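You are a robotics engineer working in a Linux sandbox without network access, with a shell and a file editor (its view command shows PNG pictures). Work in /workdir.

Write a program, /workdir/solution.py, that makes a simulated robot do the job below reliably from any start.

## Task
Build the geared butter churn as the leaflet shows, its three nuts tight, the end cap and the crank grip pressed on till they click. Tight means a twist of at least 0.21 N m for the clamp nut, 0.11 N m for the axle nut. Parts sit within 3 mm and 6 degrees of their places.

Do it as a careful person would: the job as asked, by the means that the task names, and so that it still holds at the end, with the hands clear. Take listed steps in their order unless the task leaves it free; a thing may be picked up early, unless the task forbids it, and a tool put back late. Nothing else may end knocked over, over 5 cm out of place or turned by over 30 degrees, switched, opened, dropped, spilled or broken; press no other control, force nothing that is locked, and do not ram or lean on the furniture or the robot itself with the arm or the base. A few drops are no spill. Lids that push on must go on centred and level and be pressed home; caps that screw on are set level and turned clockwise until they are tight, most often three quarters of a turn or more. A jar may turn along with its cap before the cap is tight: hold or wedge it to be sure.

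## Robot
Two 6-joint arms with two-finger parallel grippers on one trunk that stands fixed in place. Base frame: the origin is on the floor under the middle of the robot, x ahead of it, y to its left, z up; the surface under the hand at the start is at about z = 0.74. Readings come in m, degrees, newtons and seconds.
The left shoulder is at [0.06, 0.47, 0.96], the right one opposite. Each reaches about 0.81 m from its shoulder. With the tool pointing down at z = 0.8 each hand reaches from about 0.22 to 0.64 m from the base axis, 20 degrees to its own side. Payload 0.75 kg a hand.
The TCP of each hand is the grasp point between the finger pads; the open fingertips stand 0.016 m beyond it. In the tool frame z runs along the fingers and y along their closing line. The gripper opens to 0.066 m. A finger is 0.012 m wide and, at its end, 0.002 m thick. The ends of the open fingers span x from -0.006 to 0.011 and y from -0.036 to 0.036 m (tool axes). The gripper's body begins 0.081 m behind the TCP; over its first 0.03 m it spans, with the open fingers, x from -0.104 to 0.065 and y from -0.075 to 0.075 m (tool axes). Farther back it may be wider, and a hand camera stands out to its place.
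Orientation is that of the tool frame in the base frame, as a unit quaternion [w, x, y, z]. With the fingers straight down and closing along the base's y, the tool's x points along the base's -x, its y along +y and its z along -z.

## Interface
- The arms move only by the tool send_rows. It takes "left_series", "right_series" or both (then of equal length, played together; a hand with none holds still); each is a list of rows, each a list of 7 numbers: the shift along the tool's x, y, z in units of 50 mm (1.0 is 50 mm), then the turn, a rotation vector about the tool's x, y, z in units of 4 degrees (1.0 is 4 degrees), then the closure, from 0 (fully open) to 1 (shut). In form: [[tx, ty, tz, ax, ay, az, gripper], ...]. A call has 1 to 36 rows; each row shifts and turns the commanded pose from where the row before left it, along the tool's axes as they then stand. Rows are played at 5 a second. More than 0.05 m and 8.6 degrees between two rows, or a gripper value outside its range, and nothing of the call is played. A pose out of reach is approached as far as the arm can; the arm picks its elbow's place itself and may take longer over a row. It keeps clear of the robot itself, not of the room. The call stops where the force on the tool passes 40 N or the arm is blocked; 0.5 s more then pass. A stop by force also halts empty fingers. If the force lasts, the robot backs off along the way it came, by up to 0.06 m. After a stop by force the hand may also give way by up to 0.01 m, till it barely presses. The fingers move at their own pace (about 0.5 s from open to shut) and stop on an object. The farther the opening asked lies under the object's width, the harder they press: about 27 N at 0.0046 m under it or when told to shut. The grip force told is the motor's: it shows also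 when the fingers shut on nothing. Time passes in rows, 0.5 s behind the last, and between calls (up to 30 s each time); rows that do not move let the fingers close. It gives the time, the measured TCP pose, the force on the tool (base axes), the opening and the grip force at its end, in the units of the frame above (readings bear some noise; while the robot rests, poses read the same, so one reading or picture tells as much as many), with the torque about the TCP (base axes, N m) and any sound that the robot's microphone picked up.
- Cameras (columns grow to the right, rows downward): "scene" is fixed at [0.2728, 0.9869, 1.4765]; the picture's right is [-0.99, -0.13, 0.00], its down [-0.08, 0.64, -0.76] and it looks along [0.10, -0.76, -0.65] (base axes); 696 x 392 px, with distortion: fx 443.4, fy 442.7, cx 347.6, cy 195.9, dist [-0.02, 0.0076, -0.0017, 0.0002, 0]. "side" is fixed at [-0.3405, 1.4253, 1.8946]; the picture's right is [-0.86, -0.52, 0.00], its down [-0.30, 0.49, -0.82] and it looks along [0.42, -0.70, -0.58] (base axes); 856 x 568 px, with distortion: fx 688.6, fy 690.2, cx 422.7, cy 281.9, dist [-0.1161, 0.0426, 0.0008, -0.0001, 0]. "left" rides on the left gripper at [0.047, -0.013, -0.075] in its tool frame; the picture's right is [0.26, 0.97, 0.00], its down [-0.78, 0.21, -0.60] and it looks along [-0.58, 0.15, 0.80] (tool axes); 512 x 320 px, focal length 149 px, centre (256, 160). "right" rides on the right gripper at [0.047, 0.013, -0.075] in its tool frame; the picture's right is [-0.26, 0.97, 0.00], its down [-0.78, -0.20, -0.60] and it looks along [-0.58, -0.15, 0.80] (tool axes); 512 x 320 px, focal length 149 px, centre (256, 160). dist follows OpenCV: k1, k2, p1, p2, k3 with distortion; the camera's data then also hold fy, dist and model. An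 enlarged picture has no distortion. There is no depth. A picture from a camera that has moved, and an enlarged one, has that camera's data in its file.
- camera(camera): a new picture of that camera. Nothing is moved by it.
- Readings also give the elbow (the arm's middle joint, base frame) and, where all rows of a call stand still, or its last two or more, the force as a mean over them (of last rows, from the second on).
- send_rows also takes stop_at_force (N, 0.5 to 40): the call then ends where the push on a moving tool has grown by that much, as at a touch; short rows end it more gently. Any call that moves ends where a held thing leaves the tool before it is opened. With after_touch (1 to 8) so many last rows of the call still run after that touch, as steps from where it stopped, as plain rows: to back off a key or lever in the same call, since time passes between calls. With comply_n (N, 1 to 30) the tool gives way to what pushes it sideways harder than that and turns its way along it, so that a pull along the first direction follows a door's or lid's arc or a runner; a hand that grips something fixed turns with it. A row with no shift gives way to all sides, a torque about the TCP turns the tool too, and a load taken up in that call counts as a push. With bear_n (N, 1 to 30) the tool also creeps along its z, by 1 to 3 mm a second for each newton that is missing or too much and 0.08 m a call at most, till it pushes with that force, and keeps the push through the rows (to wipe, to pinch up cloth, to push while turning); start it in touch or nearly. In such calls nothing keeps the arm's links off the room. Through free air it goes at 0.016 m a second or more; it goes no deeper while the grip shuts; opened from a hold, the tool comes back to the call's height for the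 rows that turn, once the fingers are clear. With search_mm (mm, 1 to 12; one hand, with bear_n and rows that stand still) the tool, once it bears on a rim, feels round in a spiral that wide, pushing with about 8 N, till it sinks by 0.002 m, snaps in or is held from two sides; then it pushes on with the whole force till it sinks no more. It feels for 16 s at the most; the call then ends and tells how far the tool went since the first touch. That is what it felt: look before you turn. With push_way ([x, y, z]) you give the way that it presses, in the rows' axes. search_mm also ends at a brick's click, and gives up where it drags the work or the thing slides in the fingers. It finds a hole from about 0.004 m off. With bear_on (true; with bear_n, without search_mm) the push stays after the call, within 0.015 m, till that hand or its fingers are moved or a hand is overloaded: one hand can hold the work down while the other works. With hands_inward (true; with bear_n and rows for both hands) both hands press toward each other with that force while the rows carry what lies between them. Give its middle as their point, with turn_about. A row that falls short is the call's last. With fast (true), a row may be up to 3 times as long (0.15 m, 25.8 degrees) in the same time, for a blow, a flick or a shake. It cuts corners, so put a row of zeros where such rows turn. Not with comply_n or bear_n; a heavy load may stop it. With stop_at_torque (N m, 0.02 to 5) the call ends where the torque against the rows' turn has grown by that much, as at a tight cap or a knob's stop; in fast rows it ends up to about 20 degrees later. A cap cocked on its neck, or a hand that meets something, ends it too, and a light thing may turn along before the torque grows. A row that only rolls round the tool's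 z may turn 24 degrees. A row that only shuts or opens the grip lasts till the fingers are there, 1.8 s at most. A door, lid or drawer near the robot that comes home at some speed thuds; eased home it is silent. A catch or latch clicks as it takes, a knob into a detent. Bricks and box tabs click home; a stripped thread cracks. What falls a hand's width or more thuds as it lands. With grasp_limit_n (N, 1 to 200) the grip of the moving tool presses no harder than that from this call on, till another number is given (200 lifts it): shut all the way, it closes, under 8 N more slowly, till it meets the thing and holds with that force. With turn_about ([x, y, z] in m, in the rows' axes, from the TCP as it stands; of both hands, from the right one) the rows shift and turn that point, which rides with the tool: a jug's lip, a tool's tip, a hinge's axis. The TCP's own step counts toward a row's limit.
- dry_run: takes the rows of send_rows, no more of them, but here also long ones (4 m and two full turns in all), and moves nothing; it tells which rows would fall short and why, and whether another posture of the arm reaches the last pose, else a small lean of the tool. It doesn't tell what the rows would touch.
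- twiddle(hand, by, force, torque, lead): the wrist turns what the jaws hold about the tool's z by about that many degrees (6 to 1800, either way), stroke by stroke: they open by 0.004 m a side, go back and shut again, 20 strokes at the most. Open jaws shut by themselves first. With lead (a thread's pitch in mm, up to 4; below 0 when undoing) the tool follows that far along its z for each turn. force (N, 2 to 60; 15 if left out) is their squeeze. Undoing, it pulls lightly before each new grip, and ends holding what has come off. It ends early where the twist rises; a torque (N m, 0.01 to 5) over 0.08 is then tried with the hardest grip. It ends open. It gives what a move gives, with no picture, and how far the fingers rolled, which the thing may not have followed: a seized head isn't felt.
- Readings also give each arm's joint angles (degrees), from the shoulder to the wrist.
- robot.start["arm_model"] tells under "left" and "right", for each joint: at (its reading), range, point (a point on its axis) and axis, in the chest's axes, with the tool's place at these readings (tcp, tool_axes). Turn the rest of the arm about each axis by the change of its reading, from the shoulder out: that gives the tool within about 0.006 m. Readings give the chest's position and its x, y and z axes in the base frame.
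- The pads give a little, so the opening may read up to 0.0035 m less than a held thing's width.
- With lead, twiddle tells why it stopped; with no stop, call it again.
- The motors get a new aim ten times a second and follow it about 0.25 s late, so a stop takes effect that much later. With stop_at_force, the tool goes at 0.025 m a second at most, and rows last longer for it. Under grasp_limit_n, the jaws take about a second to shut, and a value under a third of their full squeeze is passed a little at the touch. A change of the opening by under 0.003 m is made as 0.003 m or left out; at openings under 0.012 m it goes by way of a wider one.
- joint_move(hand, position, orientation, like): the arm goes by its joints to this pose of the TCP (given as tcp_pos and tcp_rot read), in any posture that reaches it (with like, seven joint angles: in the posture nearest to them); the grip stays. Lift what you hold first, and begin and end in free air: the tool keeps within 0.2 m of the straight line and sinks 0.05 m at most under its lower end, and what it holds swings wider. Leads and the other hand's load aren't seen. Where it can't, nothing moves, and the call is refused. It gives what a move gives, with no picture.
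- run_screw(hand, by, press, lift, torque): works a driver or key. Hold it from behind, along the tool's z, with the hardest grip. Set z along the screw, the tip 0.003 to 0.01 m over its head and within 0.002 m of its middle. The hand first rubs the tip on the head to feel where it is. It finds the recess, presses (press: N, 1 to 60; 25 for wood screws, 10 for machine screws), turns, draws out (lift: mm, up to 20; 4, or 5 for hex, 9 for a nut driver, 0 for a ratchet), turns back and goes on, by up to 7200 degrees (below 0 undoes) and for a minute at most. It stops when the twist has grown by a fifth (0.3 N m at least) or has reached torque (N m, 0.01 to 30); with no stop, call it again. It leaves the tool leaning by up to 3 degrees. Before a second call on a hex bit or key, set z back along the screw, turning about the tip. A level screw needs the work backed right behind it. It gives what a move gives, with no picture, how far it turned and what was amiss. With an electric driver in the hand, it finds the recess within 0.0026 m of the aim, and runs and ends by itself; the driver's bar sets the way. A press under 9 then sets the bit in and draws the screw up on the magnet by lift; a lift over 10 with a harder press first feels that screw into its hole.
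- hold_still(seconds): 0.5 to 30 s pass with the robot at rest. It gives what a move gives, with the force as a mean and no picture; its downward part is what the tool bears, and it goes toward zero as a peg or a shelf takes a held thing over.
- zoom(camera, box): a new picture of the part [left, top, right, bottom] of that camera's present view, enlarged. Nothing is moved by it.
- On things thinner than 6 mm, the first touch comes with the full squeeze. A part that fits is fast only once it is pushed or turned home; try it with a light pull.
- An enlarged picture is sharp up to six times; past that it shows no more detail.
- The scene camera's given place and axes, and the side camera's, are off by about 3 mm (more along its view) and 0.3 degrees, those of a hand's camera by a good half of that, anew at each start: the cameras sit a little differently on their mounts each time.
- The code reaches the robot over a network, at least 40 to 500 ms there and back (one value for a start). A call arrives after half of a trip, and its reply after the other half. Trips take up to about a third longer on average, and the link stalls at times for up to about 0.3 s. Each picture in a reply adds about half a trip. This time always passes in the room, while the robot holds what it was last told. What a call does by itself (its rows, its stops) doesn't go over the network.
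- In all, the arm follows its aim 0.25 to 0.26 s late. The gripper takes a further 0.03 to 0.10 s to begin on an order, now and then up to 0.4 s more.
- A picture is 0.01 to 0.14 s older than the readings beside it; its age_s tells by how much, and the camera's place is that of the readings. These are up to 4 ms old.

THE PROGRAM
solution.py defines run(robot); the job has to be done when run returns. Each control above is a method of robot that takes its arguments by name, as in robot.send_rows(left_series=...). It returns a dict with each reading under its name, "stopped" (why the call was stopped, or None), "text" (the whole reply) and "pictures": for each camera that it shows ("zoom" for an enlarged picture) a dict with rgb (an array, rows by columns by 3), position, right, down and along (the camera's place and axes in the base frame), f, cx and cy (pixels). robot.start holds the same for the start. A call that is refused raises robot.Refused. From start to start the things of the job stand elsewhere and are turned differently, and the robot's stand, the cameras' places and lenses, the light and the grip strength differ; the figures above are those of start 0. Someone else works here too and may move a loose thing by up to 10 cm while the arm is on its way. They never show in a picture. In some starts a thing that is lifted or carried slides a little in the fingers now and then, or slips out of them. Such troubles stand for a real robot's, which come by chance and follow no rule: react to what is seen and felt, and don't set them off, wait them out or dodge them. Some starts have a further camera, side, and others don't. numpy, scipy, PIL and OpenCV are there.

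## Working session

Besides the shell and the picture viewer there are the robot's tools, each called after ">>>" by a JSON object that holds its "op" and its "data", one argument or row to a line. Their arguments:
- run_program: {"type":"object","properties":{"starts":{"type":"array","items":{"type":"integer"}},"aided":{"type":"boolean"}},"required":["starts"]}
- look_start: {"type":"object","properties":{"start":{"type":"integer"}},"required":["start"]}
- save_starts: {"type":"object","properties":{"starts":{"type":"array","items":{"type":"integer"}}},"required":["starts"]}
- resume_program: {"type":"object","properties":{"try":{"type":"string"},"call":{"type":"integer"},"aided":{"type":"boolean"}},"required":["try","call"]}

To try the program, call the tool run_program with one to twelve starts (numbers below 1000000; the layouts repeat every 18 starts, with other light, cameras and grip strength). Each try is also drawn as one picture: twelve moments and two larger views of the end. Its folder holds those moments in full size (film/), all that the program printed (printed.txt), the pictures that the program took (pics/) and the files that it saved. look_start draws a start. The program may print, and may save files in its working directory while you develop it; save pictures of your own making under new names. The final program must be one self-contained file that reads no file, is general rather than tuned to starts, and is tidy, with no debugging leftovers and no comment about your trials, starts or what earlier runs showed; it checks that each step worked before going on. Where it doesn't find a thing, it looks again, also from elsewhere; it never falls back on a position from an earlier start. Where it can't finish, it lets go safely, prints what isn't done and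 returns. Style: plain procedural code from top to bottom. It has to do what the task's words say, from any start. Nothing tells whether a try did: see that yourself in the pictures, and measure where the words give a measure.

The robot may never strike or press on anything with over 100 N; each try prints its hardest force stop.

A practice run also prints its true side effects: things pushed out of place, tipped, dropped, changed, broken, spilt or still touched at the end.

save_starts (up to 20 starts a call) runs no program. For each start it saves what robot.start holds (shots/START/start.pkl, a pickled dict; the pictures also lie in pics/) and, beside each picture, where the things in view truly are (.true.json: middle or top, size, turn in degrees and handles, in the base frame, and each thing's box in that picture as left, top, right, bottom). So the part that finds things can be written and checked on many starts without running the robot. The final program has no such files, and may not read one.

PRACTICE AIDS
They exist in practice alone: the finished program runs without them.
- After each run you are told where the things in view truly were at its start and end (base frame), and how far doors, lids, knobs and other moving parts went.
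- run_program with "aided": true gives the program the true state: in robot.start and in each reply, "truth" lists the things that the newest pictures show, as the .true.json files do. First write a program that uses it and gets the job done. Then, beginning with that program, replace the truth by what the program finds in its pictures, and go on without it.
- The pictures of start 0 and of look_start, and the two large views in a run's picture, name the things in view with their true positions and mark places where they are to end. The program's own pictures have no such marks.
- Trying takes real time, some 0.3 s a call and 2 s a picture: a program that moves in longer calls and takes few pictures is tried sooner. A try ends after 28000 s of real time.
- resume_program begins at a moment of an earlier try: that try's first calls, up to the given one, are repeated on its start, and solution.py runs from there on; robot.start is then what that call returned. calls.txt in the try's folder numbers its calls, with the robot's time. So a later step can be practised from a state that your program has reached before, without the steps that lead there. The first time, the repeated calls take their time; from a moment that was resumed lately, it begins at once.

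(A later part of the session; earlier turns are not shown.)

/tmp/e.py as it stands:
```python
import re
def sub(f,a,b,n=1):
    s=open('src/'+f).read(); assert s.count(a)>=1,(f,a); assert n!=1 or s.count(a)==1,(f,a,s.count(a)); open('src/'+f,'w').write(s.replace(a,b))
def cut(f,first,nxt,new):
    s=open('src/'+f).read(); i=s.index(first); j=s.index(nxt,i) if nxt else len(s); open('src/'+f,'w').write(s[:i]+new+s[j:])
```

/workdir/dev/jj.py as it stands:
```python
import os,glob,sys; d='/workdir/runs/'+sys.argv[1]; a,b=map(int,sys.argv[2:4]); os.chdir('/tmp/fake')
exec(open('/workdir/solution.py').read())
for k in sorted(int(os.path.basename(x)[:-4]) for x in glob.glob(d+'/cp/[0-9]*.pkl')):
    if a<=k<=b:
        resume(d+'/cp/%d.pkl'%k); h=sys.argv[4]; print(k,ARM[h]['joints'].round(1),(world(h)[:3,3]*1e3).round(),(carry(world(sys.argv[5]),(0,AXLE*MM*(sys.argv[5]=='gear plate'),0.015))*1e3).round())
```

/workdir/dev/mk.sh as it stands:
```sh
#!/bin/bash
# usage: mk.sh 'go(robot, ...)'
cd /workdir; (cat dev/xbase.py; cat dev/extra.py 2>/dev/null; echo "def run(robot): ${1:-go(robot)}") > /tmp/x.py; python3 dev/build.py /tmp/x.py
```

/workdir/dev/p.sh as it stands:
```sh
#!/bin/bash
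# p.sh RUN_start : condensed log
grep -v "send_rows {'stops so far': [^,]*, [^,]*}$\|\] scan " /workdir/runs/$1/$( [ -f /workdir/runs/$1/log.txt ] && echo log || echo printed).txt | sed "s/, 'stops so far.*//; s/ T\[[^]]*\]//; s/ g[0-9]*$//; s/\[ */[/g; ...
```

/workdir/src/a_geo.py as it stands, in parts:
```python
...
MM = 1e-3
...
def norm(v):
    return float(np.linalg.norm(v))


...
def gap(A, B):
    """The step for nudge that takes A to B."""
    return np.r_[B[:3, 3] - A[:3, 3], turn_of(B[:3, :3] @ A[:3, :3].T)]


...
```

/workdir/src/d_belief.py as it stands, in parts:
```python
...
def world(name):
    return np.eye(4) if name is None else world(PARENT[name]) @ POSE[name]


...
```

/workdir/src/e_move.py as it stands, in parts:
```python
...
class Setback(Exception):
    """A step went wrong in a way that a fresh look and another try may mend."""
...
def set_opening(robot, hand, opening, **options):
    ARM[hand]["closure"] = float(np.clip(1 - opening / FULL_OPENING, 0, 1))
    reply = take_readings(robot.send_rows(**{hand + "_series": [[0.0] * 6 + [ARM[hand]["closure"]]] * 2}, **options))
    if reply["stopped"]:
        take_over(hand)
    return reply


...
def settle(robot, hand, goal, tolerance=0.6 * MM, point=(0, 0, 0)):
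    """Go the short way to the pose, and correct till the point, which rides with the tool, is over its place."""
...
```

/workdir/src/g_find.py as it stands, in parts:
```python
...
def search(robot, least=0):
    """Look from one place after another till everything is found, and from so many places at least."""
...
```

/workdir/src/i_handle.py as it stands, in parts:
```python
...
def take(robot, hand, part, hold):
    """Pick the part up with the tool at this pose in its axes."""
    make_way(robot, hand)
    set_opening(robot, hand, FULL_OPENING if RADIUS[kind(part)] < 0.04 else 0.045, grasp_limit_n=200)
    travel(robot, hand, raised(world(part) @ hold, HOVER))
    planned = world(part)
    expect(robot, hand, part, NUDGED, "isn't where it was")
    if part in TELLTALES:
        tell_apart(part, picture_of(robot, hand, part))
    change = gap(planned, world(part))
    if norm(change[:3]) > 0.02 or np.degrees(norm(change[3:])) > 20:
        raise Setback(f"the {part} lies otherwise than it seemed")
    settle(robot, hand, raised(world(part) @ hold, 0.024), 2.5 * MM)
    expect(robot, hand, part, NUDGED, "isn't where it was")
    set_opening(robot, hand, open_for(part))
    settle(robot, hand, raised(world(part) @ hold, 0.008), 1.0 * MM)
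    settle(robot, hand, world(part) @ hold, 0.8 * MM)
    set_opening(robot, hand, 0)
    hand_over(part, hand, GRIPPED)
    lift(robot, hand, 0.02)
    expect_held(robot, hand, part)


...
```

```bash
cd /workdir && dev/p.sh 037_start43 150 | awk '/STEP 1 /,/STEP 2 /' | head -14
```

```text
[112 160s] STEP 1 jar real 219
[127 183s] took left jar tilt 42 in hand [2.5 -8.3 -10.7 6.6 -0.6 -1.3] w4.8
[128 186s] send_rows {'stopped': 'stopped in row 7 (left hand): the force on the tool passed its limit at 40 '}
Setback: stopped in row 7 (left hand): the force on the tool passed its limit at 40 N (the readings are from after the stop); the commanded pose is no
[128 186s] RECOVER
[130 189s] send_rows {'stopped': 'stopped in row 5 (left hand): the force on the tool passed its limit at 40 '}
[131 191s] send_rows {'stopped': 'stopped in row 5 (left hand): the force on the tool passed its limit at 40 '}
[144 213s] set down jar [1.7 1.5 -0. -0. -0. -0.4] [502. 102.] err [-1. -3. -0.] yaw 59/-150 tilt 0/0
[160 241s] took left jar tilt -2 in hand [1.5 -1.5 -0. 0.7 0.1 -1.1] w3.3
[178 266s] lower jar from 12.0 [0.1 -1.1 1.4 -0.4 -0. 0.1] F[-2.4, 0.0, -1.4] w3.7
[182 271s] seated jar [0.1 0.4 -0.3] 0.3 deg err [2. -3. -3.] yaw 97/-112 tilt 0/0
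[182 271s] STEP 2 paddle real 335
```

```bash
cd /workdir && cat > /tmp/ed6.py <<'E'
exec(open('/tmp/e.py').read())
sub('i_handle.py','''    settle(robot, hand, world(part) @ hold, 0.8 * MM)
    set_opening(robot, hand, 0)
''','''    settle(robot, hand, world(part) @ hold, 0.8 * MM)
    if norm(gap(world(hand), world(part) @ hold)[:3]) > 0.008:
        raise Setback(f"the fingers don't get to the {part}")
    set_opening(robot, hand, 0)
''')
E
python3 /tmp/ed6.py; dev/mk.sh; python3 dev/fake.py 1 | tail -2; cp -r src bak/src_ctx8b
```

```text
2324 lines
real 34; 14x the fingers don't get to the jar; 1x Not done: the stand within reach; 1x Not done: the jar in the stand; 1x Not done: the paddle in the jar; 1x Not done: the seal ring on the jar; 1x Not done: the gear plate on the rods; 1x Not done: the first clamp nut on its rod; 1x Not done: the second clamp nut on its rod; 1x Not done: the first clamp nut tight
```

>>> {"op": "run_program", "data": {
  "starts": [58,59,60,61,62,63,64,65,66,67,68,69],
  "aided": true
}}

```text
start 58: the program ran to its end; ended at 1664 s after 1255 calls; force stops 0; side effects: none; picture: runs/039_start58/film.png
truly, at the start (base frame, m): churn stand middle [0.489, -0.007, 0.814], turned -89.0 degrees; churn jar middle [0.596, 0.215, 0.795], turned 52.0 degrees; churn paddle middle [0.519, 0.369, 0.816], turned -179.0 degrees; seal ring middle [0.395, 0.268, 0.746], turned -77.0 degrees; gear plate middle [0.513, -0.197, 0.771], turned -2.0 degrees; shaft bush middle [0.371, 0.117, 0.748], turned 65.0 degrees; small gear middle [0.374, -0.018, 0.749], turned -36.0 degrees; large gear middle [0.462, -0.358, 0.754], turned -86.0 degrees; clamp nut middle [0.65, 0.096, 0.748], turned 35.0 degrees; clamp nut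 middle [0.358, 0.057, 0.748], turned -46.0 degrees; axle nut middle [0.358, -0.277, 0.748], turned -23.0 degrees; end cap middle [0.36, 0.158, 0.747], turned 78.0 degrees; crank grip middle [0.37, -0.147, 0.751], turned -160.0 degrees
truly, at the end (base frame, m): churn stand middle [0.46, 0.203, 0.814], turned -80.0 degrees; churn jar middle [0.459, 0.203, 0.809], turned 10.0 degrees; churn paddle middle [0.459, 0.203, 0.836], turned 161.0 degrees; seal ring middle [0.459, 0.202, 0.862], turned -96.0 degrees; gear plate middle [0.453, 0.201, 0.892], turned 100.0 degrees; shaft bush middle [0.459, 0.203, 0.876], turned 106.0 degrees; small gear middle [0.459, 0.203, 0.893], turned -18.0 degrees; large gear middle [0.41, 0.193, 0.898], turned 54.0 degrees; clamp nut middle [0.447, 0.274, 0.882], turned -166.0 degrees; clamp nut middle [0.472, 0.132, 0.882], turned -101.0 degrees; axle nut middle [0.41, 0.193, 0.921], turned 28.0 degrees; end cap middle [0.459, 0.203, 0.911], turned 80.0 degrees; crank grip middle [0.388, 0.209, 0.916], turned -171.0 degrees
real 2378; 1x the clamp nut 1 isn't where it was

start 59: the program ran to its end; ended at 2076 s after 1546 calls; force stops 0; side effects: none; picture: runs/039_start59/film.png
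truly, at the start (base frame, m): churn stand middle [0.51, 0.033, 0.814], turned -83.0 degrees; churn jar middle [0.65, 0.228, 0.795], turned 67.0 degrees; churn paddle middle [0.508, 0.372, 0.816], turned 176.0 degrees; seal ring middle [0.314, 0.131, 0.746], turned -170.0 degrees; gear plate middle [0.532, -0.248, 0.771], turned -76.0 degrees; shaft bush middle [0.338, 0.358, 0.748], turned 34.0 degrees; small gear middle [0.37, -0.228, 0.749], turned 71.0 degrees; large gear middle [0.293, -0.162, 0.754], turned 90.0 degrees; clamp nut middle [0.365, -0.011, 0.748], turned -69.0 degrees; clamp nut middle [0.336, 0.284, 0.748], turned 94.0 degrees; axle nut middle [0.372, -0.128, 0.748], turned 114.0 degrees; end cap middle [0.266, 0.034, 0.747], turned 133.0 degrees; crank grip middle [0.482, -0.121, 0.751], turned 7.0 degrees
truly, at the end (base frame, m): churn stand middle [0.505, 0.422, 0.814], turned -65.0 degrees; churn jar middle [0.505, 0.421, 0.809], turned 81.0 degrees; churn paddle middle [0.505, 0.421, 0.836], turned 175.0 degrees; seal ring middle [0.505, 0.422, 0.863], turned -141.0 degrees; gear plate middle [0.5, 0.418, 0.894], turned 114.0 degrees; shaft bush middle [0.338, 0.358, 0.748], turned 34.0 degrees; small gear middle [0.37, -0.228, 0.749], turned 71.0 degrees; large gear middle [0.293, -0.162, 0.754], turned 90.0 degrees; clamp nut middle [0.535, 0.356, 0.881], turned 174.0 degrees; clamp nut middle [0.475, 0.487, 0.885], turned 48.0 degrees; axle nut middle [0.372, -0.128, 0.748], turned 114.0 degrees; end cap middle [0.266, 0.034, 0.747], turned 133.0 degrees; crank grip middle [0.317, 0.027, 0.751], turned 49.0 degrees
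real 2541; 18x stopped in row 4 (left hand): the held thing left the tool; the comman; 4x stopped in row 3 (left hand): the held thing left the tool; the comman; 3x the clamp nut 2 isn't seen on its thread; 2x the clamp nut 2 binds before its seat; 1x Not done: the second clamp nut tight; 1x Not done: the bush in the plate; 1x Not done: the small gear on the shaft; 1x Not done: the end cap clicked on; 1x Not done: the large gear on the axle

start 60: the program ran to its end; ended at 1365 s after 1149 calls; force stops 0; side effects: none; picture: runs/039_start60/film.png
truly, at the start (base frame, m): churn stand middle [0.5, -0.015, 0.814], turned -87.0 degrees; churn jar middle [0.598, 0.223, 0.795], turned 6.0 degrees; churn paddle middle [0.437, 0.455, 0.816], turned 62.0 degrees; seal ring middle [0.446, 0.316, 0.746], turned 97.0 degrees; gear plate middle [0.518, -0.242, 0.771], turned -55.0 degrees; shaft bush middle [0.634, 0.029, 0.748], turned 110.0 degrees; small gear middle [0.35, -0.085, 0.749], turned 107.0 degrees; large gear middle [0.35, -0.227, 0.754], turned -73.0 degrees; clamp nut middle [0.633, -0.066, 0.748], turned 114.0 degrees; clamp nut middle [0.286, -0.04, 0.748], turned 13.0 degrees; axle nut middle [0.277, -0.32, 0.748], turned -78.0 degrees; end cap middle [0.322, 0.038, 0.747], turned 65.0 degrees; crank grip middle [0.345, -0.402, 0.751], turned -168.0 degrees
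truly, at the end (base frame, m): churn stand middle [0.422, 0.269, 0.814], turned -74.0 degrees; churn jar middle [0.423, 0.269, 0.809], turned -69.0 degrees; churn paddle middle [0.423, 0.269, 0.836], turned 25.0 degrees; seal ring middle [0.423, 0.269, 0.862], turned 60.0 degrees; gear plate middle [0.417, 0.267, 0.892], turned 106.0 degrees; shaft bush middle [0.423, 0.268, 0.876], turned -157.0 degrees; small gear middle [0.423, 0.269, 0.893], turned 114.0 degrees; large gear middle [0.375, 0.254, 0.898], turned 72.0 degrees; clamp nut middle [0.402, 0.338, 0.882], turned 149.0 degrees; clamp nut middle [0.443, 0.2, 0.882], turned -34.0 degrees; axle nut middle [0.375, 0.255, 0.921], turned -32.0 degrees; end cap middle [0.423, 0.268, 0.911], turned 87.0 degrees; crank grip middle [0.349, 0.263, 0.916], turned -94.0 degrees
real 1950;

start 61: the program ran to its end; ended at 1238 s after 1097 calls; force stops 0; side effects: none; picture: runs/039_start61/film.png
truly, at the start (base frame, m): churn stand middle [0.543, 0.051, 0.814], turned 68.0 degrees; churn jar middle [0.727, 0.158, 0.795], turned 155.0 degrees; churn paddle middle [0.335, 0.523, 0.816], turned 112.0 degrees; seal ring middle [0.494, 0.269, 0.746], turned -161.0 degrees; gear plate middle [0.528, -0.174, 0.771], turned 73.0 degrees; shaft bush middle [0.332, 0.26, 0.748], turned -179.0 degrees; small gear middle [0.417, 0.041, 0.749], turned 170.0 degrees; large gear middle [0.324, 0.004, 0.754], turned 179.0 degrees; clamp nut middle [0.391, 0.4, 0.748], turned -117.0 degrees; clamp nut middle [0.371, 0.132, 0.748], turned -67.0 degrees; axle nut middle [0.357, -0.117, 0.748], turned -131.0 degrees; end cap middle [0.363, 0.344, 0.747], turned 139.0 degrees; crank grip middle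 [0.472, -0.317, 0.751], turned -174.0 degrees; leaflet middle [0.773, -0.166, 0.873], turned -93.0 degrees
truly, at the end (base frame, m): churn stand middle [0.519, 0.317, 0.814], turned 97.0 degrees; churn jar middle [0.518, 0.317, 0.809], turned -105.0 degrees; churn paddle middle [0.519, 0.317, 0.836], turned 88.0 degrees; seal ring middle [0.519, 0.318, 0.862], turned 151.0 degrees; gear plate middle [0.512, 0.317, 0.892], turned 97.0 degrees; shaft bush middle [0.518, 0.317, 0.876], turned -158.0 degrees; small gear middle [0.519, 0.318, 0.893], turned 173.0 degrees; large gear middle [0.469, 0.312, 0.898], turned 122.0 degrees; clamp nut middle [0.528, 0.246, 0.882], turned 112.0 degrees; clamp nut middle [0.51, 0.388, 0.882], turned -92.0 degrees; axle nut middle [0.469, 0.312, 0.921], turned -70.0 degrees; end cap middle [0.519, 0.317, 0.911], turned 172.0 degrees; crank grip middle [0.446, 0.297, 0.916], turned -112.0 degrees
real 1801; 1x the large gear lies otherwise than it seemed

start 62: the program ran to its end; ended at 1315 s after 1106 calls; force stops 0; side effects: none; picture: runs/039_start62/film.png
truly, at the start (base frame, m): churn stand middle [0.43, 0.05, 0.814], turned -90.0 degrees; churn jar middle [0.596, 0.087, 0.795], turned 86.0 degrees; churn paddle middle [0.397, 0.39, 0.816], turned -7.0 degrees; seal ring middle [0.382, 0.256, 0.746], turned -65.0 degrees; gear plate middle [0.491, -0.242, 0.771], turned -85.0 degrees; shaft bush middle [0.221, 0.048, 0.748], turned -40.0 degrees; small gear middle [0.303, 0.075, 0.749], turned 32.0 degrees; large gear middle [0.289, -0.139, 0.754], turned -10.0 degrees; clamp nut middle [0.555, 0.197, 0.748], turned -23.0 degrees; clamp nut middle [0.523, -0.118, 0.748], turned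 -108.0 degrees; axle nut middle [0.362, -0.34, 0.748], turned -46.0 degrees; end cap middle [0.624, 0.328, 0.747], turned -70.0 degrees; crank grip middle [0.408, -0.11, 0.751], turned -41.0 degrees
truly, at the end (base frame, m): churn stand middle [0.446, 0.207, 0.814], turned -97.0 degrees; churn jar middle [0.447, 0.206, 0.809], turned 86.0 degrees; churn paddle middle [0.446, 0.206, 0.836], turned -24.0 degrees; seal ring middle [0.447, 0.206, 0.862], turned -59.0 degrees; gear plate middle [0.44, 0.207, 0.892], turned 83.0 degrees; shaft bush middle [0.446, 0.206, 0.876], turned 10.0 degrees; small gear middle [0.446, 0.206, 0.893], turned 66.0 degrees; large gear middle [0.396, 0.212, 0.898], turned 21.0 degrees; clamp nut middle [0.438, 0.135, 0.882], turned -122.0 degrees; clamp nut middle [0.454, 0.278, 0.882], turned -111.0 degrees; axle nut middle [0.396, 0.212, 0.921], turned 31.0 degrees; end cap middle [0.446, 0.206, 0.911], turned -85.0 degrees; crank grip middle [0.387, 0.237, 0.916], turned -83.0 degrees
real 1957;

start 63: the program ran to its end; ended at 1496 s after 1213 calls; force stops 0; side effects: none; picture: runs/039_start63/film.png
truly, at the start (base frame, m): churn stand middle [0.576, 0.056, 0.814], turned -125.0 degrees; churn jar middle [0.677, 0.263, 0.795], turned -134.0 degrees; churn paddle middle [0.379, 0.48, 0.816], turned 94.0 degrees; seal ring middle [0.5, 0.35, 0.746], turned -116.0 degrees; gear plate middle [0.594, -0.186, 0.771], turned 81.0 degrees; shaft bush middle [0.355, 0.334, 0.748], turned -34.0 degrees; small gear middle [0.4, 0.139, 0.749], turned -93.0 degrees; large gear middle [0.336, -0.098, 0.754], turned -87.0 degrees; clamp nut middle [0.455, 0.21, 0.748], turned -86.0 degrees; clamp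 nut middle [0.478, -0.228, 0.748], turned -96.0 degrees; axle nut middle [0.418, -0.025, 0.748], turned -113.0 degrees; end cap middle [0.678, 0.43, 0.747], turned -105.0 degrees; crank grip middle [0.473, -0.091, 0.751], turned 30.0 degrees
truly, at the end (base frame, m): churn stand middle [0.556, 0.336, 0.814], turned -81.0 degrees; churn jar middle [0.556, 0.336, 0.809], turned -154.0 degrees; churn paddle middle [0.557, 0.336, 0.836], turned 84.0 degrees; seal ring middle [0.556, 0.336, 0.862], turned -139.0 degrees; gear plate middle [0.55, 0.335, 0.892], turned 99.0 degrees; shaft bush middle [0.557, 0.337, 0.876], turned -39.0 degrees; small gear middle [0.557, 0.337, 0.893], turned -97.0 degrees; large gear middle [0.507, 0.329, 0.898], turned 139.0 degrees; clamp nut middle [0.545, 0.408, 0.882], turned -115.0 degrees; clamp nut middle [0.567, 0.265, 0.882], turned -93.0 degrees; axle nut middle [0.507, 0.329, 0.921], turned -65.0 degrees; end cap middle [0.557, 0.336, 0.911], turned -106.0 degrees; crank grip middle [0.489, 0.309, 0.916], turned -74.0 degrees
real 2085;

start 64: the program ran to its end; ended at 1316 s after 1099 calls; force stops 0; side effects: none; picture: runs/039_start64/film.png
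truly, at the start (base frame, m): churn stand middle [0.475, -0.039, 0.814], turned -91.0 degrees; churn jar middle [0.658, 0.109, 0.795], turned 27.0 degrees; churn paddle middle [0.63, 0.286, 0.816], turned -15.0 degrees; seal ring middle [0.385, 0.177, 0.746], turned -59.0 degrees; gear plate middle [0.549, -0.295, 0.771], turned -11.0 degrees; shaft bush middle [0.35, 0.042, 0.748], turned -127.0 degrees; small gear middle [0.371, -0.079, 0.749], turned 71.0 degrees; large gear middle [0.392, -0.192, 0.754], turned -17.0 degrees; clamp nut middle [0.477, 0.305, 0.748], turned -136.0 degrees; clamp nut middle [0.297, -0.298, 0.748], turned -14.0 degrees; axle nut middle [0.299, -0.055, 0.748], turned 18.0 degrees; end cap middle [0.308, 0.409, 0.747], turned 39.0 degrees; crank grip middle [0.385, -0.341, 0.751], turned -174.0 degrees
truly, at the end (base frame, m): churn stand middle [0.426, 0.176, 0.814], turned -73.0 degrees; churn jar middle [0.427, 0.175, 0.809], turned 26.0 degrees; churn paddle middle [0.427, 0.175, 0.836], turned -43.0 degrees; seal ring middle [0.427, 0.176, 0.862], turned -113.0 degrees; gear plate middle [0.42, 0.173, 0.892], turned 107.0 degrees; shaft bush middle [0.427, 0.175, 0.876], turned -102.0 degrees; small gear middle [0.427, 0.175, 0.893], turned 136.0 degrees; large gear middle [0.379, 0.161, 0.898], turned 63.0 degrees; clamp nut middle [0.405, 0.245, 0.882], turned 127.0 degrees; clamp nut middle [0.447, 0.107, 0.882], turned -47.0 degrees; axle nut middle [0.378, 0.161, 0.921], turned 26.0 degrees; end cap middle [0.427, 0.175, 0.911], turned 24.0 degrees; crank grip middle [0.355, 0.173, 0.916], turned -36.0 degrees
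real 1877;

start 65: the program ran to its end; ended at 1461 s after 1156 calls; force stops 0; side effects: none; picture: runs/039_start65/film.png
truly, at the start (base frame, m): churn stand middle [0.576, 0.087, 0.814], turned -96.0 degrees; churn jar middle [0.358, 0.401, 0.795], turned -71.0 degrees; churn paddle middle [0.622, 0.362, 0.816], turned -86.0 degrees; seal ring middle [0.325, 0.235, 0.746], turned -75.0 degrees; gear plate middle [0.531, -0.152, 0.771], turned -75.0 degrees; shaft bush middle [0.41, -0.072, 0.748], turned 26.0 degrees; small gear middle [0.456, 0.062, 0.749], turned 108.0 degrees; large gear middle [0.283, -0.045, 0.754], turned 168.0 degrees; clamp nut middle [0.267, 0.037, 0.748], turned 37.0 degrees; clamp nut middle [0.394, 0.038, 0.748], turned 116.0 degrees; axle nut middle [0.598, -0.354, 0.748], turned 156.0 degrees; end cap middle [0.334, 0.101, 0.747], turned -112.0 degrees; crank grip middle [0.363, -0.199, 0.751], turned -109.0 degrees
truly, at the end (base frame, m): churn stand middle [0.485, 0.258, 0.814], turned -56.0 degrees; churn jar middle [0.484, 0.257, 0.809], turned -95.0 degrees; churn paddle middle [0.485, 0.257, 0.836], turned -108.0 degrees; seal ring middle [0.484, 0.257, 0.862], turned -29.0 degrees; gear plate middle [0.479, 0.253, 0.892], turned 124.0 degrees; shaft bush middle [0.485, 0.257, 0.876], turned -10.0 degrees; small gear middle [0.484, 0.257, 0.893], turned 161.0 degrees; large gear middle [0.442, 0.229, 0.898], turned 141.0 degrees; clamp nut middle [0.445, 0.318, 0.882], turned 17.0 degrees; clamp nut middle [0.525, 0.198, 0.882], turned 94.0 degrees; axle nut middle [0.442, 0.229, 0.921], turned -154.0 degrees; end cap middle [0.485, 0.257, 0.911], turned -92.0 degrees; crank grip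 middle [0.425, 0.209, 0.916], turned -148.0 degrees
real 2241;

start 66: the program ran to its end; ended at 1571 s after 1244 calls; force stops 0; side effects: none; picture: runs/039_start66/film.png
truly, at the start (base frame, m): churn stand middle [0.566, 0.186, 0.814], turned -2.0 degrees; churn jar middle [0.673, 0.355, 0.795], turned -4.0 degrees; churn paddle middle [0.453, 0.518, 0.816], turned 81.0 degrees; seal ring middle [0.353, 0.316, 0.746], turned 68.0 degrees; gear plate middle [0.536, -0.142, 0.771], turned -171.0 degrees; shaft bush middle [0.51, 0.371, 0.748], turned -41.0 degrees; small gear middle [0.395, 0.052, 0.749], turned 36.0 degrees; large gear middle [0.332, -0.067, 0.754], turned -3.0 degrees; clamp nut middle [0.485, -0.018, 0.748], turned -86.0 degrees; clamp nut middle [0.27, -0.179, 0.748], turned 36.0 degrees; axle nut middle [0.457, 0.05, 0.748], turned 8.0 degrees; end cap middle [0.375, 0.103, 0.747], turned -61.0 degrees; crank grip middle [0.476, -0.265, 0.751], turned 47.0 degrees
truly, at the end (base frame, m): churn stand middle [0.425, 0.173, 0.814], turned 6.0 degrees; churn jar middle [0.424, 0.174, 0.809], turned 36.0 degrees; churn paddle middle [0.424, 0.174, 0.836], turned 20.0 degrees; seal ring middle [0.425, 0.173, 0.862], turned 31.0 degrees; gear plate middle [0.424, 0.18, 0.892], turned 6.0 degrees; shaft bush middle [0.424, 0.174, 0.876], turned -85.0 degrees; small gear middle [0.424, 0.174, 0.893], turned 22.0 degrees; large gear middle [0.42, 0.224, 0.898], turned 29.0 degrees; clamp nut middle [0.496, 0.18, 0.882], turned -147.0 degrees; clamp nut middle [0.353, 0.166, 0.882], turned 24.0 degrees; axle nut middle [0.42, 0.224, 0.921], turned 8.0 degrees; end cap middle [0.424, 0.174, 0.911], turned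 -57.0 degrees; crank grip middle [0.407, 0.248, 0.916], turned -88.0 degrees
real 2105;

start 67: the program ran to its end; ended at 1993 s after 1256 calls; force stops 0; side effects: none; picture: runs/039_start67/film.png
truly, at the start (base frame, m): churn stand middle [0.456, 0.006, 0.814], turned -83.0 degrees; churn jar middle [0.555, 0.184, 0.795], turned -17.0 degrees; churn paddle middle [0.433, 0.309, 0.816], turned -169.0 degrees; seal ring middle [0.297, 0.412, 0.746], turned -87.0 degrees; gear plate middle [0.465, -0.209, 0.771], turned 37.0 degrees; shaft bush middle [0.255, -0.075, 0.748], turned -31.0 degrees; small gear middle [0.33, 0.134, 0.749], turned -22.0 degrees; large gear middle [0.268, -0.383, 0.754], turned -145.0 degrees; clamp nut middle [0.233, -0.22, 0.748], turned 88.0 degrees; clamp nut middle [0.319, 0.03, 0.748], turned -46.0 degrees; axle nut middle [0.415, -0.361, 0.748], turned 168.0 degrees; end cap middle [0.559, 0.304, 0.747], turned 5.0 degrees; crank grip middle [0.478, -0.478, 0.751], turned 108.0 degrees; leaflet middle [0.707, -0.251, 0.873], turned -92.0 degrees
truly, at the end (base frame, m): churn stand middle [0.375, 0.141, 0.814], turned -52.0 degrees; churn jar middle [0.375, 0.142, 0.809], turned -8.0 degrees; churn paddle middle [0.375, 0.142, 0.836], turned 160.0 degrees; seal ring middle [0.375, 0.141, 0.862], turned -78.0 degrees; gear plate middle [0.369, 0.137, 0.892], turned 128.0 degrees; shaft bush middle [0.374, 0.141, 0.876], turned 75.0 degrees; small gear middle [0.375, 0.142, 0.893], turned -19.0 degrees; large gear middle [0.335, 0.11, 0.898], turned 70.0 degrees; clamp nut middle [0.42, 0.084, 0.882], turned -62.0 degrees; clamp nut middle [0.331, 0.198, 0.882], turned -178.0 degrees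; axle nut middle [0.334, 0.11, 0.921], turned -91.0 degrees; end cap middle [0.375, 0.142, 0.911], turned -33.0 degrees; crank grip middle [0.309, 0.119, 0.916], turned -144.0 degrees
real 2825; 1x the bush doesn't sit as it should; 1x stopped in row 6 (right hand): the held thing left the tool; the comma

start 68: the program ran to its end; ended at 1447 s after 1232 calls; force stops 0; side effects: none; picture: runs/039_start68/film.png
truly, at the start (base frame, m): churn stand middle [0.595, 0.05, 0.814], turned 76.0 degrees; churn jar middle [0.572, 0.491, 0.795], turned 177.0 degrees; churn paddle middle [0.404, 0.558, 0.816], turned 47.0 degrees; seal ring middle [0.423, 0.342, 0.746], turned -130.0 degrees; gear plate middle [0.577, -0.157, 0.771], turned -92.0 degrees; shaft bush middle [0.66, 0.376, 0.748], turned -129.0 degrees; small gear middle [0.385, 0.112, 0.749], turned -106.0 degrees; large gear middle [0.449, -0.357, 0.754], turned 87.0 degrees; clamp nut middle [0.43, -0.007, 0.748], turned -25.0 degrees; clamp nut middle [0.417, -0.082, 0.748], turned 136.0 degrees; axle nut middle [0.443, -0.152, 0.748], turned 87.0 degrees; end cap middle [0.355, 0.198, 0.747], turned -125.0 degrees; crank grip middle [0.353, -0.182, 0.751], turned -174.0 degrees; leaflet middle [0.803, -0.176, 0.873], turned -94.0 degrees
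truly, at the end (base frame, m): churn stand middle [0.559, 0.335, 0.814], turned 100.0 degrees; churn jar middle [0.559, 0.335, 0.809], turned 164.0 degrees; churn paddle middle [0.559, 0.335, 0.836], turned 24.0 degrees; seal ring middle [0.559, 0.335, 0.862], turned -132.0 degrees; gear plate middle [0.553, 0.334, 0.892], turned 99.0 degrees; shaft bush middle [0.559, 0.335, 0.876], turned -146.0 degrees; small gear middle [0.559, 0.335, 0.893], turned -60.0 degrees; large gear middle [0.51, 0.327, 0.898], turned 136.0 degrees; clamp nut middle [0.547, 0.406, 0.882], turned -30.0 degrees; clamp nut middle [0.571, 0.264, 0.882], turned 80.0 degrees; axle nut middle [0.51, 0.327, 0.921], turned 153.0 degrees; end cap middle [0.559, 0.335, 0.911], turned -98.0 degrees; crank grip middle [0.491, 0.308, 0.916], turned -41.0 degrees
real 2116; 1x the seal ring isn't where it was

start 69: the program ran to its end; ended at 1489 s after 1273 calls; force stops 0; side effects: none; picture: runs/039_start69/film.png
truly, at the start (base frame, m): churn stand middle [0.466, 0.015, 0.814], turned 92.0 degrees; churn jar middle [0.492, 0.197, 0.795], turned 121.0 degrees; churn paddle middle [0.535, 0.403, 0.816], turned -178.0 degrees; seal ring middle [0.382, 0.356, 0.746], turned -62.0 degrees; gear plate middle [0.542, -0.185, 0.771], turned 0.0 degrees; shaft bush middle [0.34, 0.246, 0.748], turned 158.0 degrees; small gear middle [0.618, 0.114, 0.749], turned -29.0 degrees; large gear middle [0.374, -0.239, 0.754], turned 19.0 degrees; clamp nut middle [0.302, 0.042, 0.748], turned -169.0 degrees; clamp nut middle [0.434, -0.334, 0.748], turned -30.0 degrees; axle nut middle [0.362, -0.392, 0.748], turned 18.0 degrees; end cap middle [0.669, 0.126, 0.747], turned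 105.0 degrees; crank grip middle [0.27, -0.045, 0.751], turned -156.0 degrees
truly, at the end (base frame, m): churn stand middle [0.442, 0.198, 0.814], turned 98.0 degrees; churn jar middle [0.443, 0.198, 0.809], turned 116.0 degrees; churn paddle middle [0.443, 0.198, 0.836], turned 133.0 degrees; seal ring middle [0.443, 0.198, 0.862], turned -122.0 degrees; gear plate middle [0.435, 0.197, 0.892], turned 98.0 degrees; shaft bush middle [0.443, 0.198, 0.876], turned 179.0 degrees; small gear middle [0.443, 0.197, 0.893], turned -135.0 degrees; large gear middle [0.392, 0.191, 0.898], turned 64.0 degrees; clamp nut middle [0.453, 0.126, 0.882], turned 148.0 degrees; clamp nut middle [0.432, 0.269, 0.882], turned -20.0 degrees; axle nut middle [0.392, 0.191, 0.921], turned 89.0 degrees; end cap middle [0.443, 0.198, 0.911], turned 6.0 degrees; crank grip middle [0.368, 0.203, 0.916], turned -61.0 degrees
real 2032; 1x the paddle isn't where it was
```

```bash
cd /workdir; dev/p.sh 039_start59 175 | awk '/STEP 4/,/XXX/' | grep -v "RECOVER\|^Setback: stopped" | sed "s/send_rows {'stopped': 'stopped in//; s/the held thing left the tool.*/LEFT/" | head -48
```

```text
[235 306s] STEP 4 gear plate real 336
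[253 335s] took right gear plate tilt 20 in hand [0. -0.2 -0.4 -0.1 -0.1 -0.9] w21.2
[262 350s] set down gear plate [2.9 -0.9 -0. -0. 0. -0.4] [363. 99.] err [5. -9. 0.] yaw -156/-156 tilt 0/0
[275 374s] took left gear plate tilt -1 in hand [0.2 0.4 -1. -0.3 -0.8 -0.3] w21.2
[291 394s] lower gear plate from 19.0 [1.4 -1.1 1.3 -0.2 -0.4 -0. ] F[-0.1, 0.5, 3.5] w21.2
[295 398s] seated gear plate [0.3 0.2 0.1] 0.2 deg err [-3. -16. -2.] yaw 95/96 tilt 0/0
[295 398s] STEP 5 clamp nut 1 2.5 real 423
[307 414s] took left clamp nut 1 tilt -1 in hand [0.1 0.1 -1.2 -0.9 0. 1.2] w26.6
[324 433s] lower clamp nut 1 from 13.0 [0.1 -0.7 8.4 0. -0.3 0.1] F[1.7, -1.1, 6.7] w25.9
[328 437s] seated clamp nut 1 [-0.1 -0.7 8.4] 0.1 deg err [-1. -15. -1.] yaw 36/-24 tilt 0/0
[423 570s] run down clamp nut 1 2.5 idle 0.08
[425 574s] STEP 6 clamp nut 2 1.2 real 676
[438 592s] took left clamp nut 2 tilt 0 in hand [-0.6 -0.1 -0.3 -0. 0.3 -1.2] w25.9
[455 612s] lower clamp nut 2 from 13.0 [-2.1 0.2 6.6 0.2 1. -0.4] F[-7.4, 2.3, -2.0] w26.3
[459 617s] seated clamp nut 2 [-0.2 -0.3 7.8] 0.2 deg err [0. -14. -1.] yaw 35/125 tilt 0/0
[550 745s]  row 4 (left hand): LEFT
[565 767s] took left clamp nut 2 tilt -3 in hand [-4.6 -0.3 2.3 -0.6 -2.2 1.1] w25.9
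[566 769s]  row 3 (left hand): LEFT
[581 785s] seated clamp nut 2 [1.2 -0.5 5.3] 0.4 deg err [2. -13. -0.] yaw 47/85 tilt 0/0
[658 891s]  row 4 (left hand): LEFT
[682 922s] seated clamp nut 2 [-0.2 -0.8 4.3] 1.2 deg err [2. -13. -1.] yaw 43/42 tilt 1/0
Setback: the clamp nut 2 isn't seen on its thread
[741 1006s] seated clamp nut 2 [0. -0.7 4.1] 0.4 deg err [1. -13. -1.] yaw 40/40 tilt 0/0
Setback: the clamp nut 2 isn't seen on its thread
[775 1054s]  row 4 (left hand): LEFT
[789 1075s] took left clamp nut 2 tilt -2 in hand [-1. 0. 4.6 -0.5 -1.6 -0.9] w25.7
[790 1077s]  row 3 (left hand): LEFT
[799 1085s] seated clamp nut 2 [-0.1 -0.7 4.6] 0.7 deg err [2. -14. -1.] yaw 49/49 tilt 1/0
[853 1155s]  row 4 (left hand): LEFT
[894 1213s]  row 4 (left hand): LEFT
[908 1232s] took left clamp nut 2 tilt -3 in hand [-1.1 -0.3 1.7 0.6 -1.3 0.7] w26.3
[909 1235s]  row 3 (left hand): LEFT
[918 1244s] seated clamp nut 2 [-0. -0.6 4.6] 0.3 deg err [1. -14. -1.] yaw 48/50 tilt 0/0
[942 1276s]  row 4 (left hand): LEFT
[991 1346s]  row 4 (left hand): LEFT
[1007 1368s] took left clamp nut 2 tilt -2 in hand [-2.2 0. 2.2 0.4 -1.6 0.3] w26.5
[1008 1370s]  row 4 (left hand): LEFT
[1017 1379s] seated clamp nut 2 [-0. -0.6 4.3] 0.3 deg err [2. -14. -1.] yaw 56/51 tilt 0/0
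[1049 1424s] run down clamp nut 2 2.8 idle 0.08
[1051 1428s] STEP 7 clamp nut 1 real 1818
[1073 1455s] run down clamp nut 1 1.1 idle 0.08
28 25 11 20 57 42 [1088 1470s] seated clamp nut 1 [1.1 -0.4 1.2] 0.2 deg err [2. -17. -1.] yaw 62/174 tilt 0/0
[1088 1470s] STEP 8 clamp nut 2 real 1872
[1135 1531s] run down clamp nut 2 2.7 idle 0.08
25 9 19 50 57 [1150 1547s] seated clamp nut 2 [0.7 2.5 3.1] 0.3 deg err [2. -16. -2.] yaw 55/47 tilt 0/0
Setback: the clamp nut 2 binds before its seat
[1164 1566s] took left clamp nut 2 tilt -2 in hand [-1. -0.2 2.2 0.9 -1.3 -1.8] w26.8
[1165 1568s]  row 4 (left hand): LEFT
```

```bash
cd /workdir && python3 - <<'E'
import re
L=open('runs/039_start59/v.txt').read().splitlines(); out=''
for l in L:
    n=int(re.match(r'\[(\d+)',l)[1]) if l.startswith('[') else 0
    if not 440<=n<=660: continue
    if ' nut [' in l: out+='\n'+re.sub(r' +',' ',l)[:95]
    elif 'truth clamp' in l and (' 0.4' in l[20:] or True):
        m=re.search(r'\[(0\.\d+), (0\.\d+), (0\.\d+)\] yaw (\S+) tilt (\d+)',l)
        if m and float(m[2])>0.44: out+=' T(%s,%s,%s,%s)'%(m[1][2:],m[2][2:],m[3][2:],m[4][:-2])
    elif 'twist' in l and 'twist 3.0' not in l: out+=' '+l.split()[-1][1:]
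    elif 'left the tool' in l: out+=' LEFT'
print(out)
E
python3 dev/jj.py 039_start59 536 550 left "clamp nut 2"
```

```text
[459 617s] truth clamp nut [0.505, 0.205, 0.881] yaw 149.0 tilt 0 [0.873, 0.889]
[459 617s] truth clamp nut [0.49, 0.349, 0.889] yaw 125.0 tilt 0 [0.881, 0.897]
[478 637s] nut [-0.2 -0. 8.4] F[4.1, -1.7, 6.1] T[0.0, 0.07, -0.06] w27.0 g12
[478 637s] truth clamp nut [0.505, 0.205, 0.881] yaw 149.0 tilt 0 [0.873, 0.889]
[478 637s] truth clamp nut [0.49, 0.349, 0.889] yaw 125.0 tilt 0 [0.881, 0.897] .12 .10 .11 .08
[487 651s] nut [-0.1 0.1 7.5] F[4.0, -0.3, 0.8] T[0.11, 0.04, 0.1] w27.4 g12
[487 651s] truth clamp nut [0.505, 0.205, 0.881] yaw 149.0 tilt 0 [0.873, 0.889]
[487 651s] truth clamp nut [0.49, 0.349, 0.888] yaw -179.0 tilt 0 [0.88, 0.896] .10 .13 .13 .15
[498 668s] nut [0.1 0.2 6.7] F[1.1, -0.4, 0.8] T[-0.05, -0.14, -0.07] w27.2 g12
[498 668s] truth clamp nut [0.505, 0.205, 0.881] yaw 149.0 tilt 0 [0.873, 0.889]
[498 668s] truth clamp nut [0.49, 0.349, 0.887] yaw -131.0 tilt 0 [0.879, 0.895] .12 .16 .19
[506 680s] nut [0.1 0.3 5.8] F[3.0, -1.7, 0.3] T[-0.08, 0.14, 0.1] w27.2 g13
[506 680s] truth clamp nut [0.505, 0.205, 0.881] yaw 151.0 tilt 0 [0.873, 0.889]
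[506 680s] truth clamp nut [0.49, 0.349, 0.886] yaw -38.0 tilt 0 [0.878, 0.894] .10 .24
[513 691s] nut [0.2 0.3 5.3] F[-0.8, 0.8, 3.3] T[0.08, 0.08, -0.02] w26.3 g13
[513 691s] truth clamp nut [0.505, 0.205, 0.881] yaw 151.0 tilt 0 [0.873, 0.889]
[513 691s] truth clamp nut [0.49, 0.349, 0.886] yaw 165.0 tilt 0 [0.878, 0.894] .26
[519 699s] nut [0.2 0.4 5.2] F[-1.0, 0.5, -0.6] T[0.05, -0.07, 0.05] w27.4 g13
[519 699s] truth clamp nut [0.505, 0.205, 0.881] yaw 151.0 tilt 0 [0.873, 0.889]
[519 699s] truth clamp nut [0.49, 0.349, 0.886] yaw 108.0 tilt 0 [0.878, 0.894] .27
[525 707s] nut [0.2 0.4 5.1] F[6.5, -0.8, 3.0] T[0.06, 0.17, 0.02] w26.8 g13
[525 707s] truth clamp nut [0.505, 0.205, 0.881] yaw 151.0 tilt 0 [0.873, 0.889]
[525 707s] truth clamp nut [0.49, 0.349, 0.886] yaw 91.0 tilt 0 [0.878, 0.894] .11
[531 716s] nut [0.2 0.4 5. ] F[-1.3, 1.4, -0.4] T[0.05, -0.11, 0.03] w27.2 g12
[531 716s] truth clamp nut [0.505, 0.206, 0.881] yaw 151.0 tilt 0 [0.873, 0.889]
[531 716s] truth clamp nut [0.49, 0.349, 0.886] yaw 71.0 tilt 0 [0.877, 0.894] .14 .33
[538 726s] nut [0.2 0.5 4.8] F[-0.4, 0.2, -0.5] T[0.1, -0.14, 0.11] w27.0 g13
[538 726s] truth clamp nut [0.505, 0.206, 0.881] yaw 151.0 tilt 0 [0.873, 0.889]
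[538 726s] truth clamp nut [0.49, 0.349, 0.886] yaw 69.0 tilt 0 [0.877, 0.894] .11 .06
[549 742s] nut [-3.1 -0.1 5.3] F[6.6, -10.9, 5.7] T[-0.06, -0.15, -0.2] w21.4 g12
[549 742s] truth clamp nut [0.544, 0.238, 0.881] yaw 170.0 tilt 0 [0.873, 0.889]
[549 742s] truth clamp nut [0.484, 0.369, 0.885] yaw 84.0 tilt 0 [0.877, 0.894] LEFT LEFT
[581 785s] truth clamp nut [0.543, 0.239, 0.881] yaw 171.0 tilt 0 [0.873, 0.889]
[581 785s] truth clamp nut [0.482, 0.369, 0.885] yaw 85.0 tilt 0 [0.877, 0.894]
[602 813s] nut [1. 1.4 4.8] F[-0.8, 0.9, 3.1] T[-0.09, -0.08, -0.05] w27.4 g12
[602 813s] truth clamp nut [0.543, 0.239, 0.881] yaw 171.0 tilt 0 [0.873, 0.889]
[602 813s] truth clamp nut [0.482, 0.369, 0.885] yaw 85.0 tilt 0 [0.877, 0.894] .16 .13
[610 825s] nut [1.1 1.4 4.4] F[0.8, -0.8, -0.3] T[-0.1, -0.08, -0.02] w27.4 g13
[610 825s] truth clamp nut [0.543, 0.239, 0.881] yaw 170.0 tilt 0 [0.873, 0.889]
[610 825s] truth clamp nut [0.483, 0.37, 0.885] yaw 45.0 tilt 0 [0.877, 0.893] .24
[619 837s] nut [1.1 1.4 4.3] F[-1.4, -0.2, -0.6] T[0.08, -0.07, 0.06] w27.4 g13
[619 837s] truth clamp nut [0.543, 0.239, 0.881] yaw 170.0 tilt 0 [0.873, 0.889]
[619 837s] truth clamp nut [0.484, 0.37, 0.885] yaw 45.0 tilt 0 [0.877, 0.893] .18
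[625 846s] nut [1.1 1.4 4.3] F[0.2, -0.4, 3.1] T[-0.05, 0.0, 0.07] w27.4 g13
[625 846s] truth clamp nut [0.543, 0.239, 0.881] yaw 170.0 tilt 0 [0.873, 0.889]
[625 846s] truth clamp nut [0.484, 0.37, 0.885] yaw 45.0 tilt 0 [0.877, 0.893] .25
[631 854s] nut [1.1 1.4 4.3] F[-1.3, 0.0, -0.3] T[0.0, -0.15, 0.03] w27.4 g12
[631 854s] truth clamp nut [0.543, 0.239, 0.881] yaw 170.0 tilt 0 [0.873, 0.889]
[631 854s] truth clamp nut [0.484, 0.37, 0.885] yaw 44.0 tilt 0 [0.877, 0.893] .24
[637 862s] nut [1.1 1.4 4.1] F[0.8, -0.4, 0.7] T[0.12, 0.12, 0.15] w27.4 g12
[637 862s] truth clamp nut [0.543, 0.239, 0.881] yaw 171.0 tilt 0 [0.873, 0.889]
[637 862s] truth clamp nut [0.484, 0.37, 0.885] yaw 44.0 tilt 0 [0.877, 0.893] .28
[643 870s] nut [1.1 1.4 4.2] F[-0.3, -0.6, 0.2] T[-0.02, 0.0, 0.1] w27.4 g12
[643 870s] truth clamp nut [0.543, 0.239, 0.881] yaw 171.0 tilt 0 [0.873, 0.889]
[643 870s] truth clamp nut [0.484, 0.37, 0.885] yaw 44.0 tilt 0 [0.877, 0.893] .25
[649 878s] nut [1.1 1.4 4.1] F[0.3, -0.7, -0.1] T[-0.02, -0.07, 0.06] w27.4 g12
[649 878s] truth clamp nut [0.543, 0.239, 0.881] yaw 171.0 tilt 0 [0.873, 0.889]
[649 878s] truth clamp nut [0.484, 0.37, 0.885] yaw 44.0 tilt 0 [0.877, 0.893] .26
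[657 889s] nut [1.1 1.5 4.2] F[-1.3, -0.7, 1.0] T[0.14, 0.1, 0.09] w27.4 g12
[657 889s] truth clamp nut [0.543, 0.239, 0.881] yaw 171.0 tilt 0 [0.873, 0.889]
[657 889s] truth clamp nut [0.484, 0.37, 0.885] yaw 44.0 tilt 0 [0.877, 0.893] LEFT
537 [ -14.4   22.6   89.9   -2.7   68.1 -149. ] [491. 336. 897.] [492. 334. 892.]
540 [-13.3  22.5  90.1  -2.3  69.6  37.3] [488. 347. 898.] [492. 334. 891.]
548 [ -14.3   21.8   90.7   -2.8   67.9 -147.3] [489. 335. 900.] [491. 338. 892.]
550 [-14.3  21.4  91.7  -3.3  70.2 -70.8] [476. 338. 899.] [491. 338. 892.]
```

```bash
cd /workdir && cat > dev/nut.py <<'E'
# nut.py RUN step : believed height / true z of the nut being turned, twists
import re,sys
t=open('/workdir/runs/%s/v.txt'%sys.argv[1]).read(); k=int(sys.argv[2])
t=t[t.index('STEP %d '%k):]; t=t[:t.index('STEP %d '%(k+1))] if 'STEP %d '%(k+1) in t else t; out=''
for l in t.splitlines():
    m=re.search(r' nut \[\s*(\S+)\s+(\S+)\s+(\S+?)\s*\] F',l)
    if m and l.split('] ')[1].startswith('nut'): out+=' | h'+m[3]
    elif 'truth clamp' in l:
        m=re.search(r', (0\.\d+)\] yaw',l)
        if float(m[1])>0.8: out+=' z'+m[1][3:]
    elif 'twist' in l and 'twist 3.0' not in l and len(sys.argv)>3: out+=' '+l.split()[-1][1:]
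    elif 'run down' in l: out+=' => '+l.split('nut ')[1]
print(sys.argv[1],out[:900])
E
python3 dev/nut.py 039_start59 5 t; for s in 58 60 61 62 63 64 65 66 67 68 69; do python3 dev/nut.py 039_start$s 5 | sed -E 's/^(.{12}).*(.{62})$/\1\2/'; python3 dev/nut.py 039_start$s 6 | sed -E 's/^(.{12}).*(.{62})$/            \2/'; done; awk '/^\[40[0-9] |^\[41[0-9] /' runs/039_start59/v.txt | grep " o[0-9]" | cut -c1-120
```

```text
039_start59  z89 | h9.2 z89 .10 .11 .12 .05 | h8.6 z88 .12 .10 .14 .14 | h7.9 z87 .07 .09 .11 .10 | h7.1 z86 .08 .10 .11 .13 | h6.2 z85 .14 .08 .11 .10 | h5.2 z84 .08 .09 .17 .07 | h4.2 z83 .14 .15 .11 .14 | h3.2 z82 .09 .09 .14 .13 .12 => 1 2.5 idle 0.08
039_start58 | h5.8 z86 | h4.7 z85 | h3.7 z84 | h2.7 z83 => 1 2.6 idle 0.06
             h4.3 z83 z84 | h3.2 z83 z83 | h2.2 z83 z82 => 2 1.9 idle 0.05
039_start60 | h6.8 z87 | h5.7 z86 | h4.7 z85 | h3.6 z84 => 1 2.6 idle 0.07
             h3.5 z84 z83 | h2.4 z83 z83 | h1.4 z82 z83 => 2 1.2 idle 0.07
039_start61 7 | h6.1 z86 | h5. z85 | h4. z84 | h2.9 z83 => 1 2.6 idle 0.09
             h3.9 z84 z83 | h2.9 z83 z83 | h1.9 z82 z83 => 2 1.7 idle 0.09
039_start62 | h5.9 z86 | h4.9 z85 | h3.9 z84 | h2.8 z83 => 1 2.6 idle 0.07
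             h3.8 z84 z83 | h2.8 z83 z83 | h1.8 z82 z83 => 2 1.4 idle 0.10
039_start63 | h5.6 z86 | h4.7 z85 | h3.6 z84 | h2.8 z83 => 1 2.5 idle 0.11
             h3.6 z83 z84 | h2.7 z83 z83 | h1.7 z83 z82 => 2 1.3 idle 0.09
039_start64  | h6. z86 | h4.8 z85 | h3.8 z84 | h2.7 z83 => 1 2.6 idle 0.08
             | h4.2 z83 z84 | h3. z83 z83 | h2. z83 z82 => 2 1.6 idle 0.08
039_start65 | h6.2 z86 | h5.2 z85 | h4.1 z84 | h3.1 z83 => 1 2.6 idle 0.08
             h4.4 z82 z85 | h3.2 z82 z84 | h2.2 z82 z83 => 2 1.3 idle 0.09
039_start66 | h5.7 z85 | h4.7 z84 | h3.7 z83 | h2.8 z82 => 1 2.6 idle 0.08
            | h5.2 z82 z85 | h4.1 z82 z84 | h3. z82 z83 => 2 2.0 idle 0.06
039_start67  | h5.9 z86 | h5. z85 | h3.8 z84 | h2.9 z83 => 1 2.6 idle 0.10
             h4.3 z83 z84 | h3.2 z83 z83 | h2.1 z83 z82 => 2 1.6 idle 0.10
039_start68 | h6.3 z86 | h5.4 z85 | h4.4 z84 | h3.3 z83 => 1 2.6 idle 0.09
             h3.9 z82 z84 | h2.9 z82 z83 | h1.9 z82 z82 => 2 1.5 idle 0.09
039_start69 | h6.3 z86 | h5.3 z85 | h4.3 z84 | h3.3 z83 => 1 2.6 idle 0.08
             h4.2 z82 z84 | h3.1 z82 z83 | h2.2 z82 z82 => 2 2.0 idle 0.10
[407 548s]  o115 left clamp nut 1 m0.54 n1954 z5.0 d [-0.  -0.3  0.2  0.1 -0.1 -1.1] s1
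[416 562s]  o116 left clamp nut 1 m0.57 n1953 z5.0 d [ 0.2 -0.2  0.1  0.1 -0.1  0.5] s0
```

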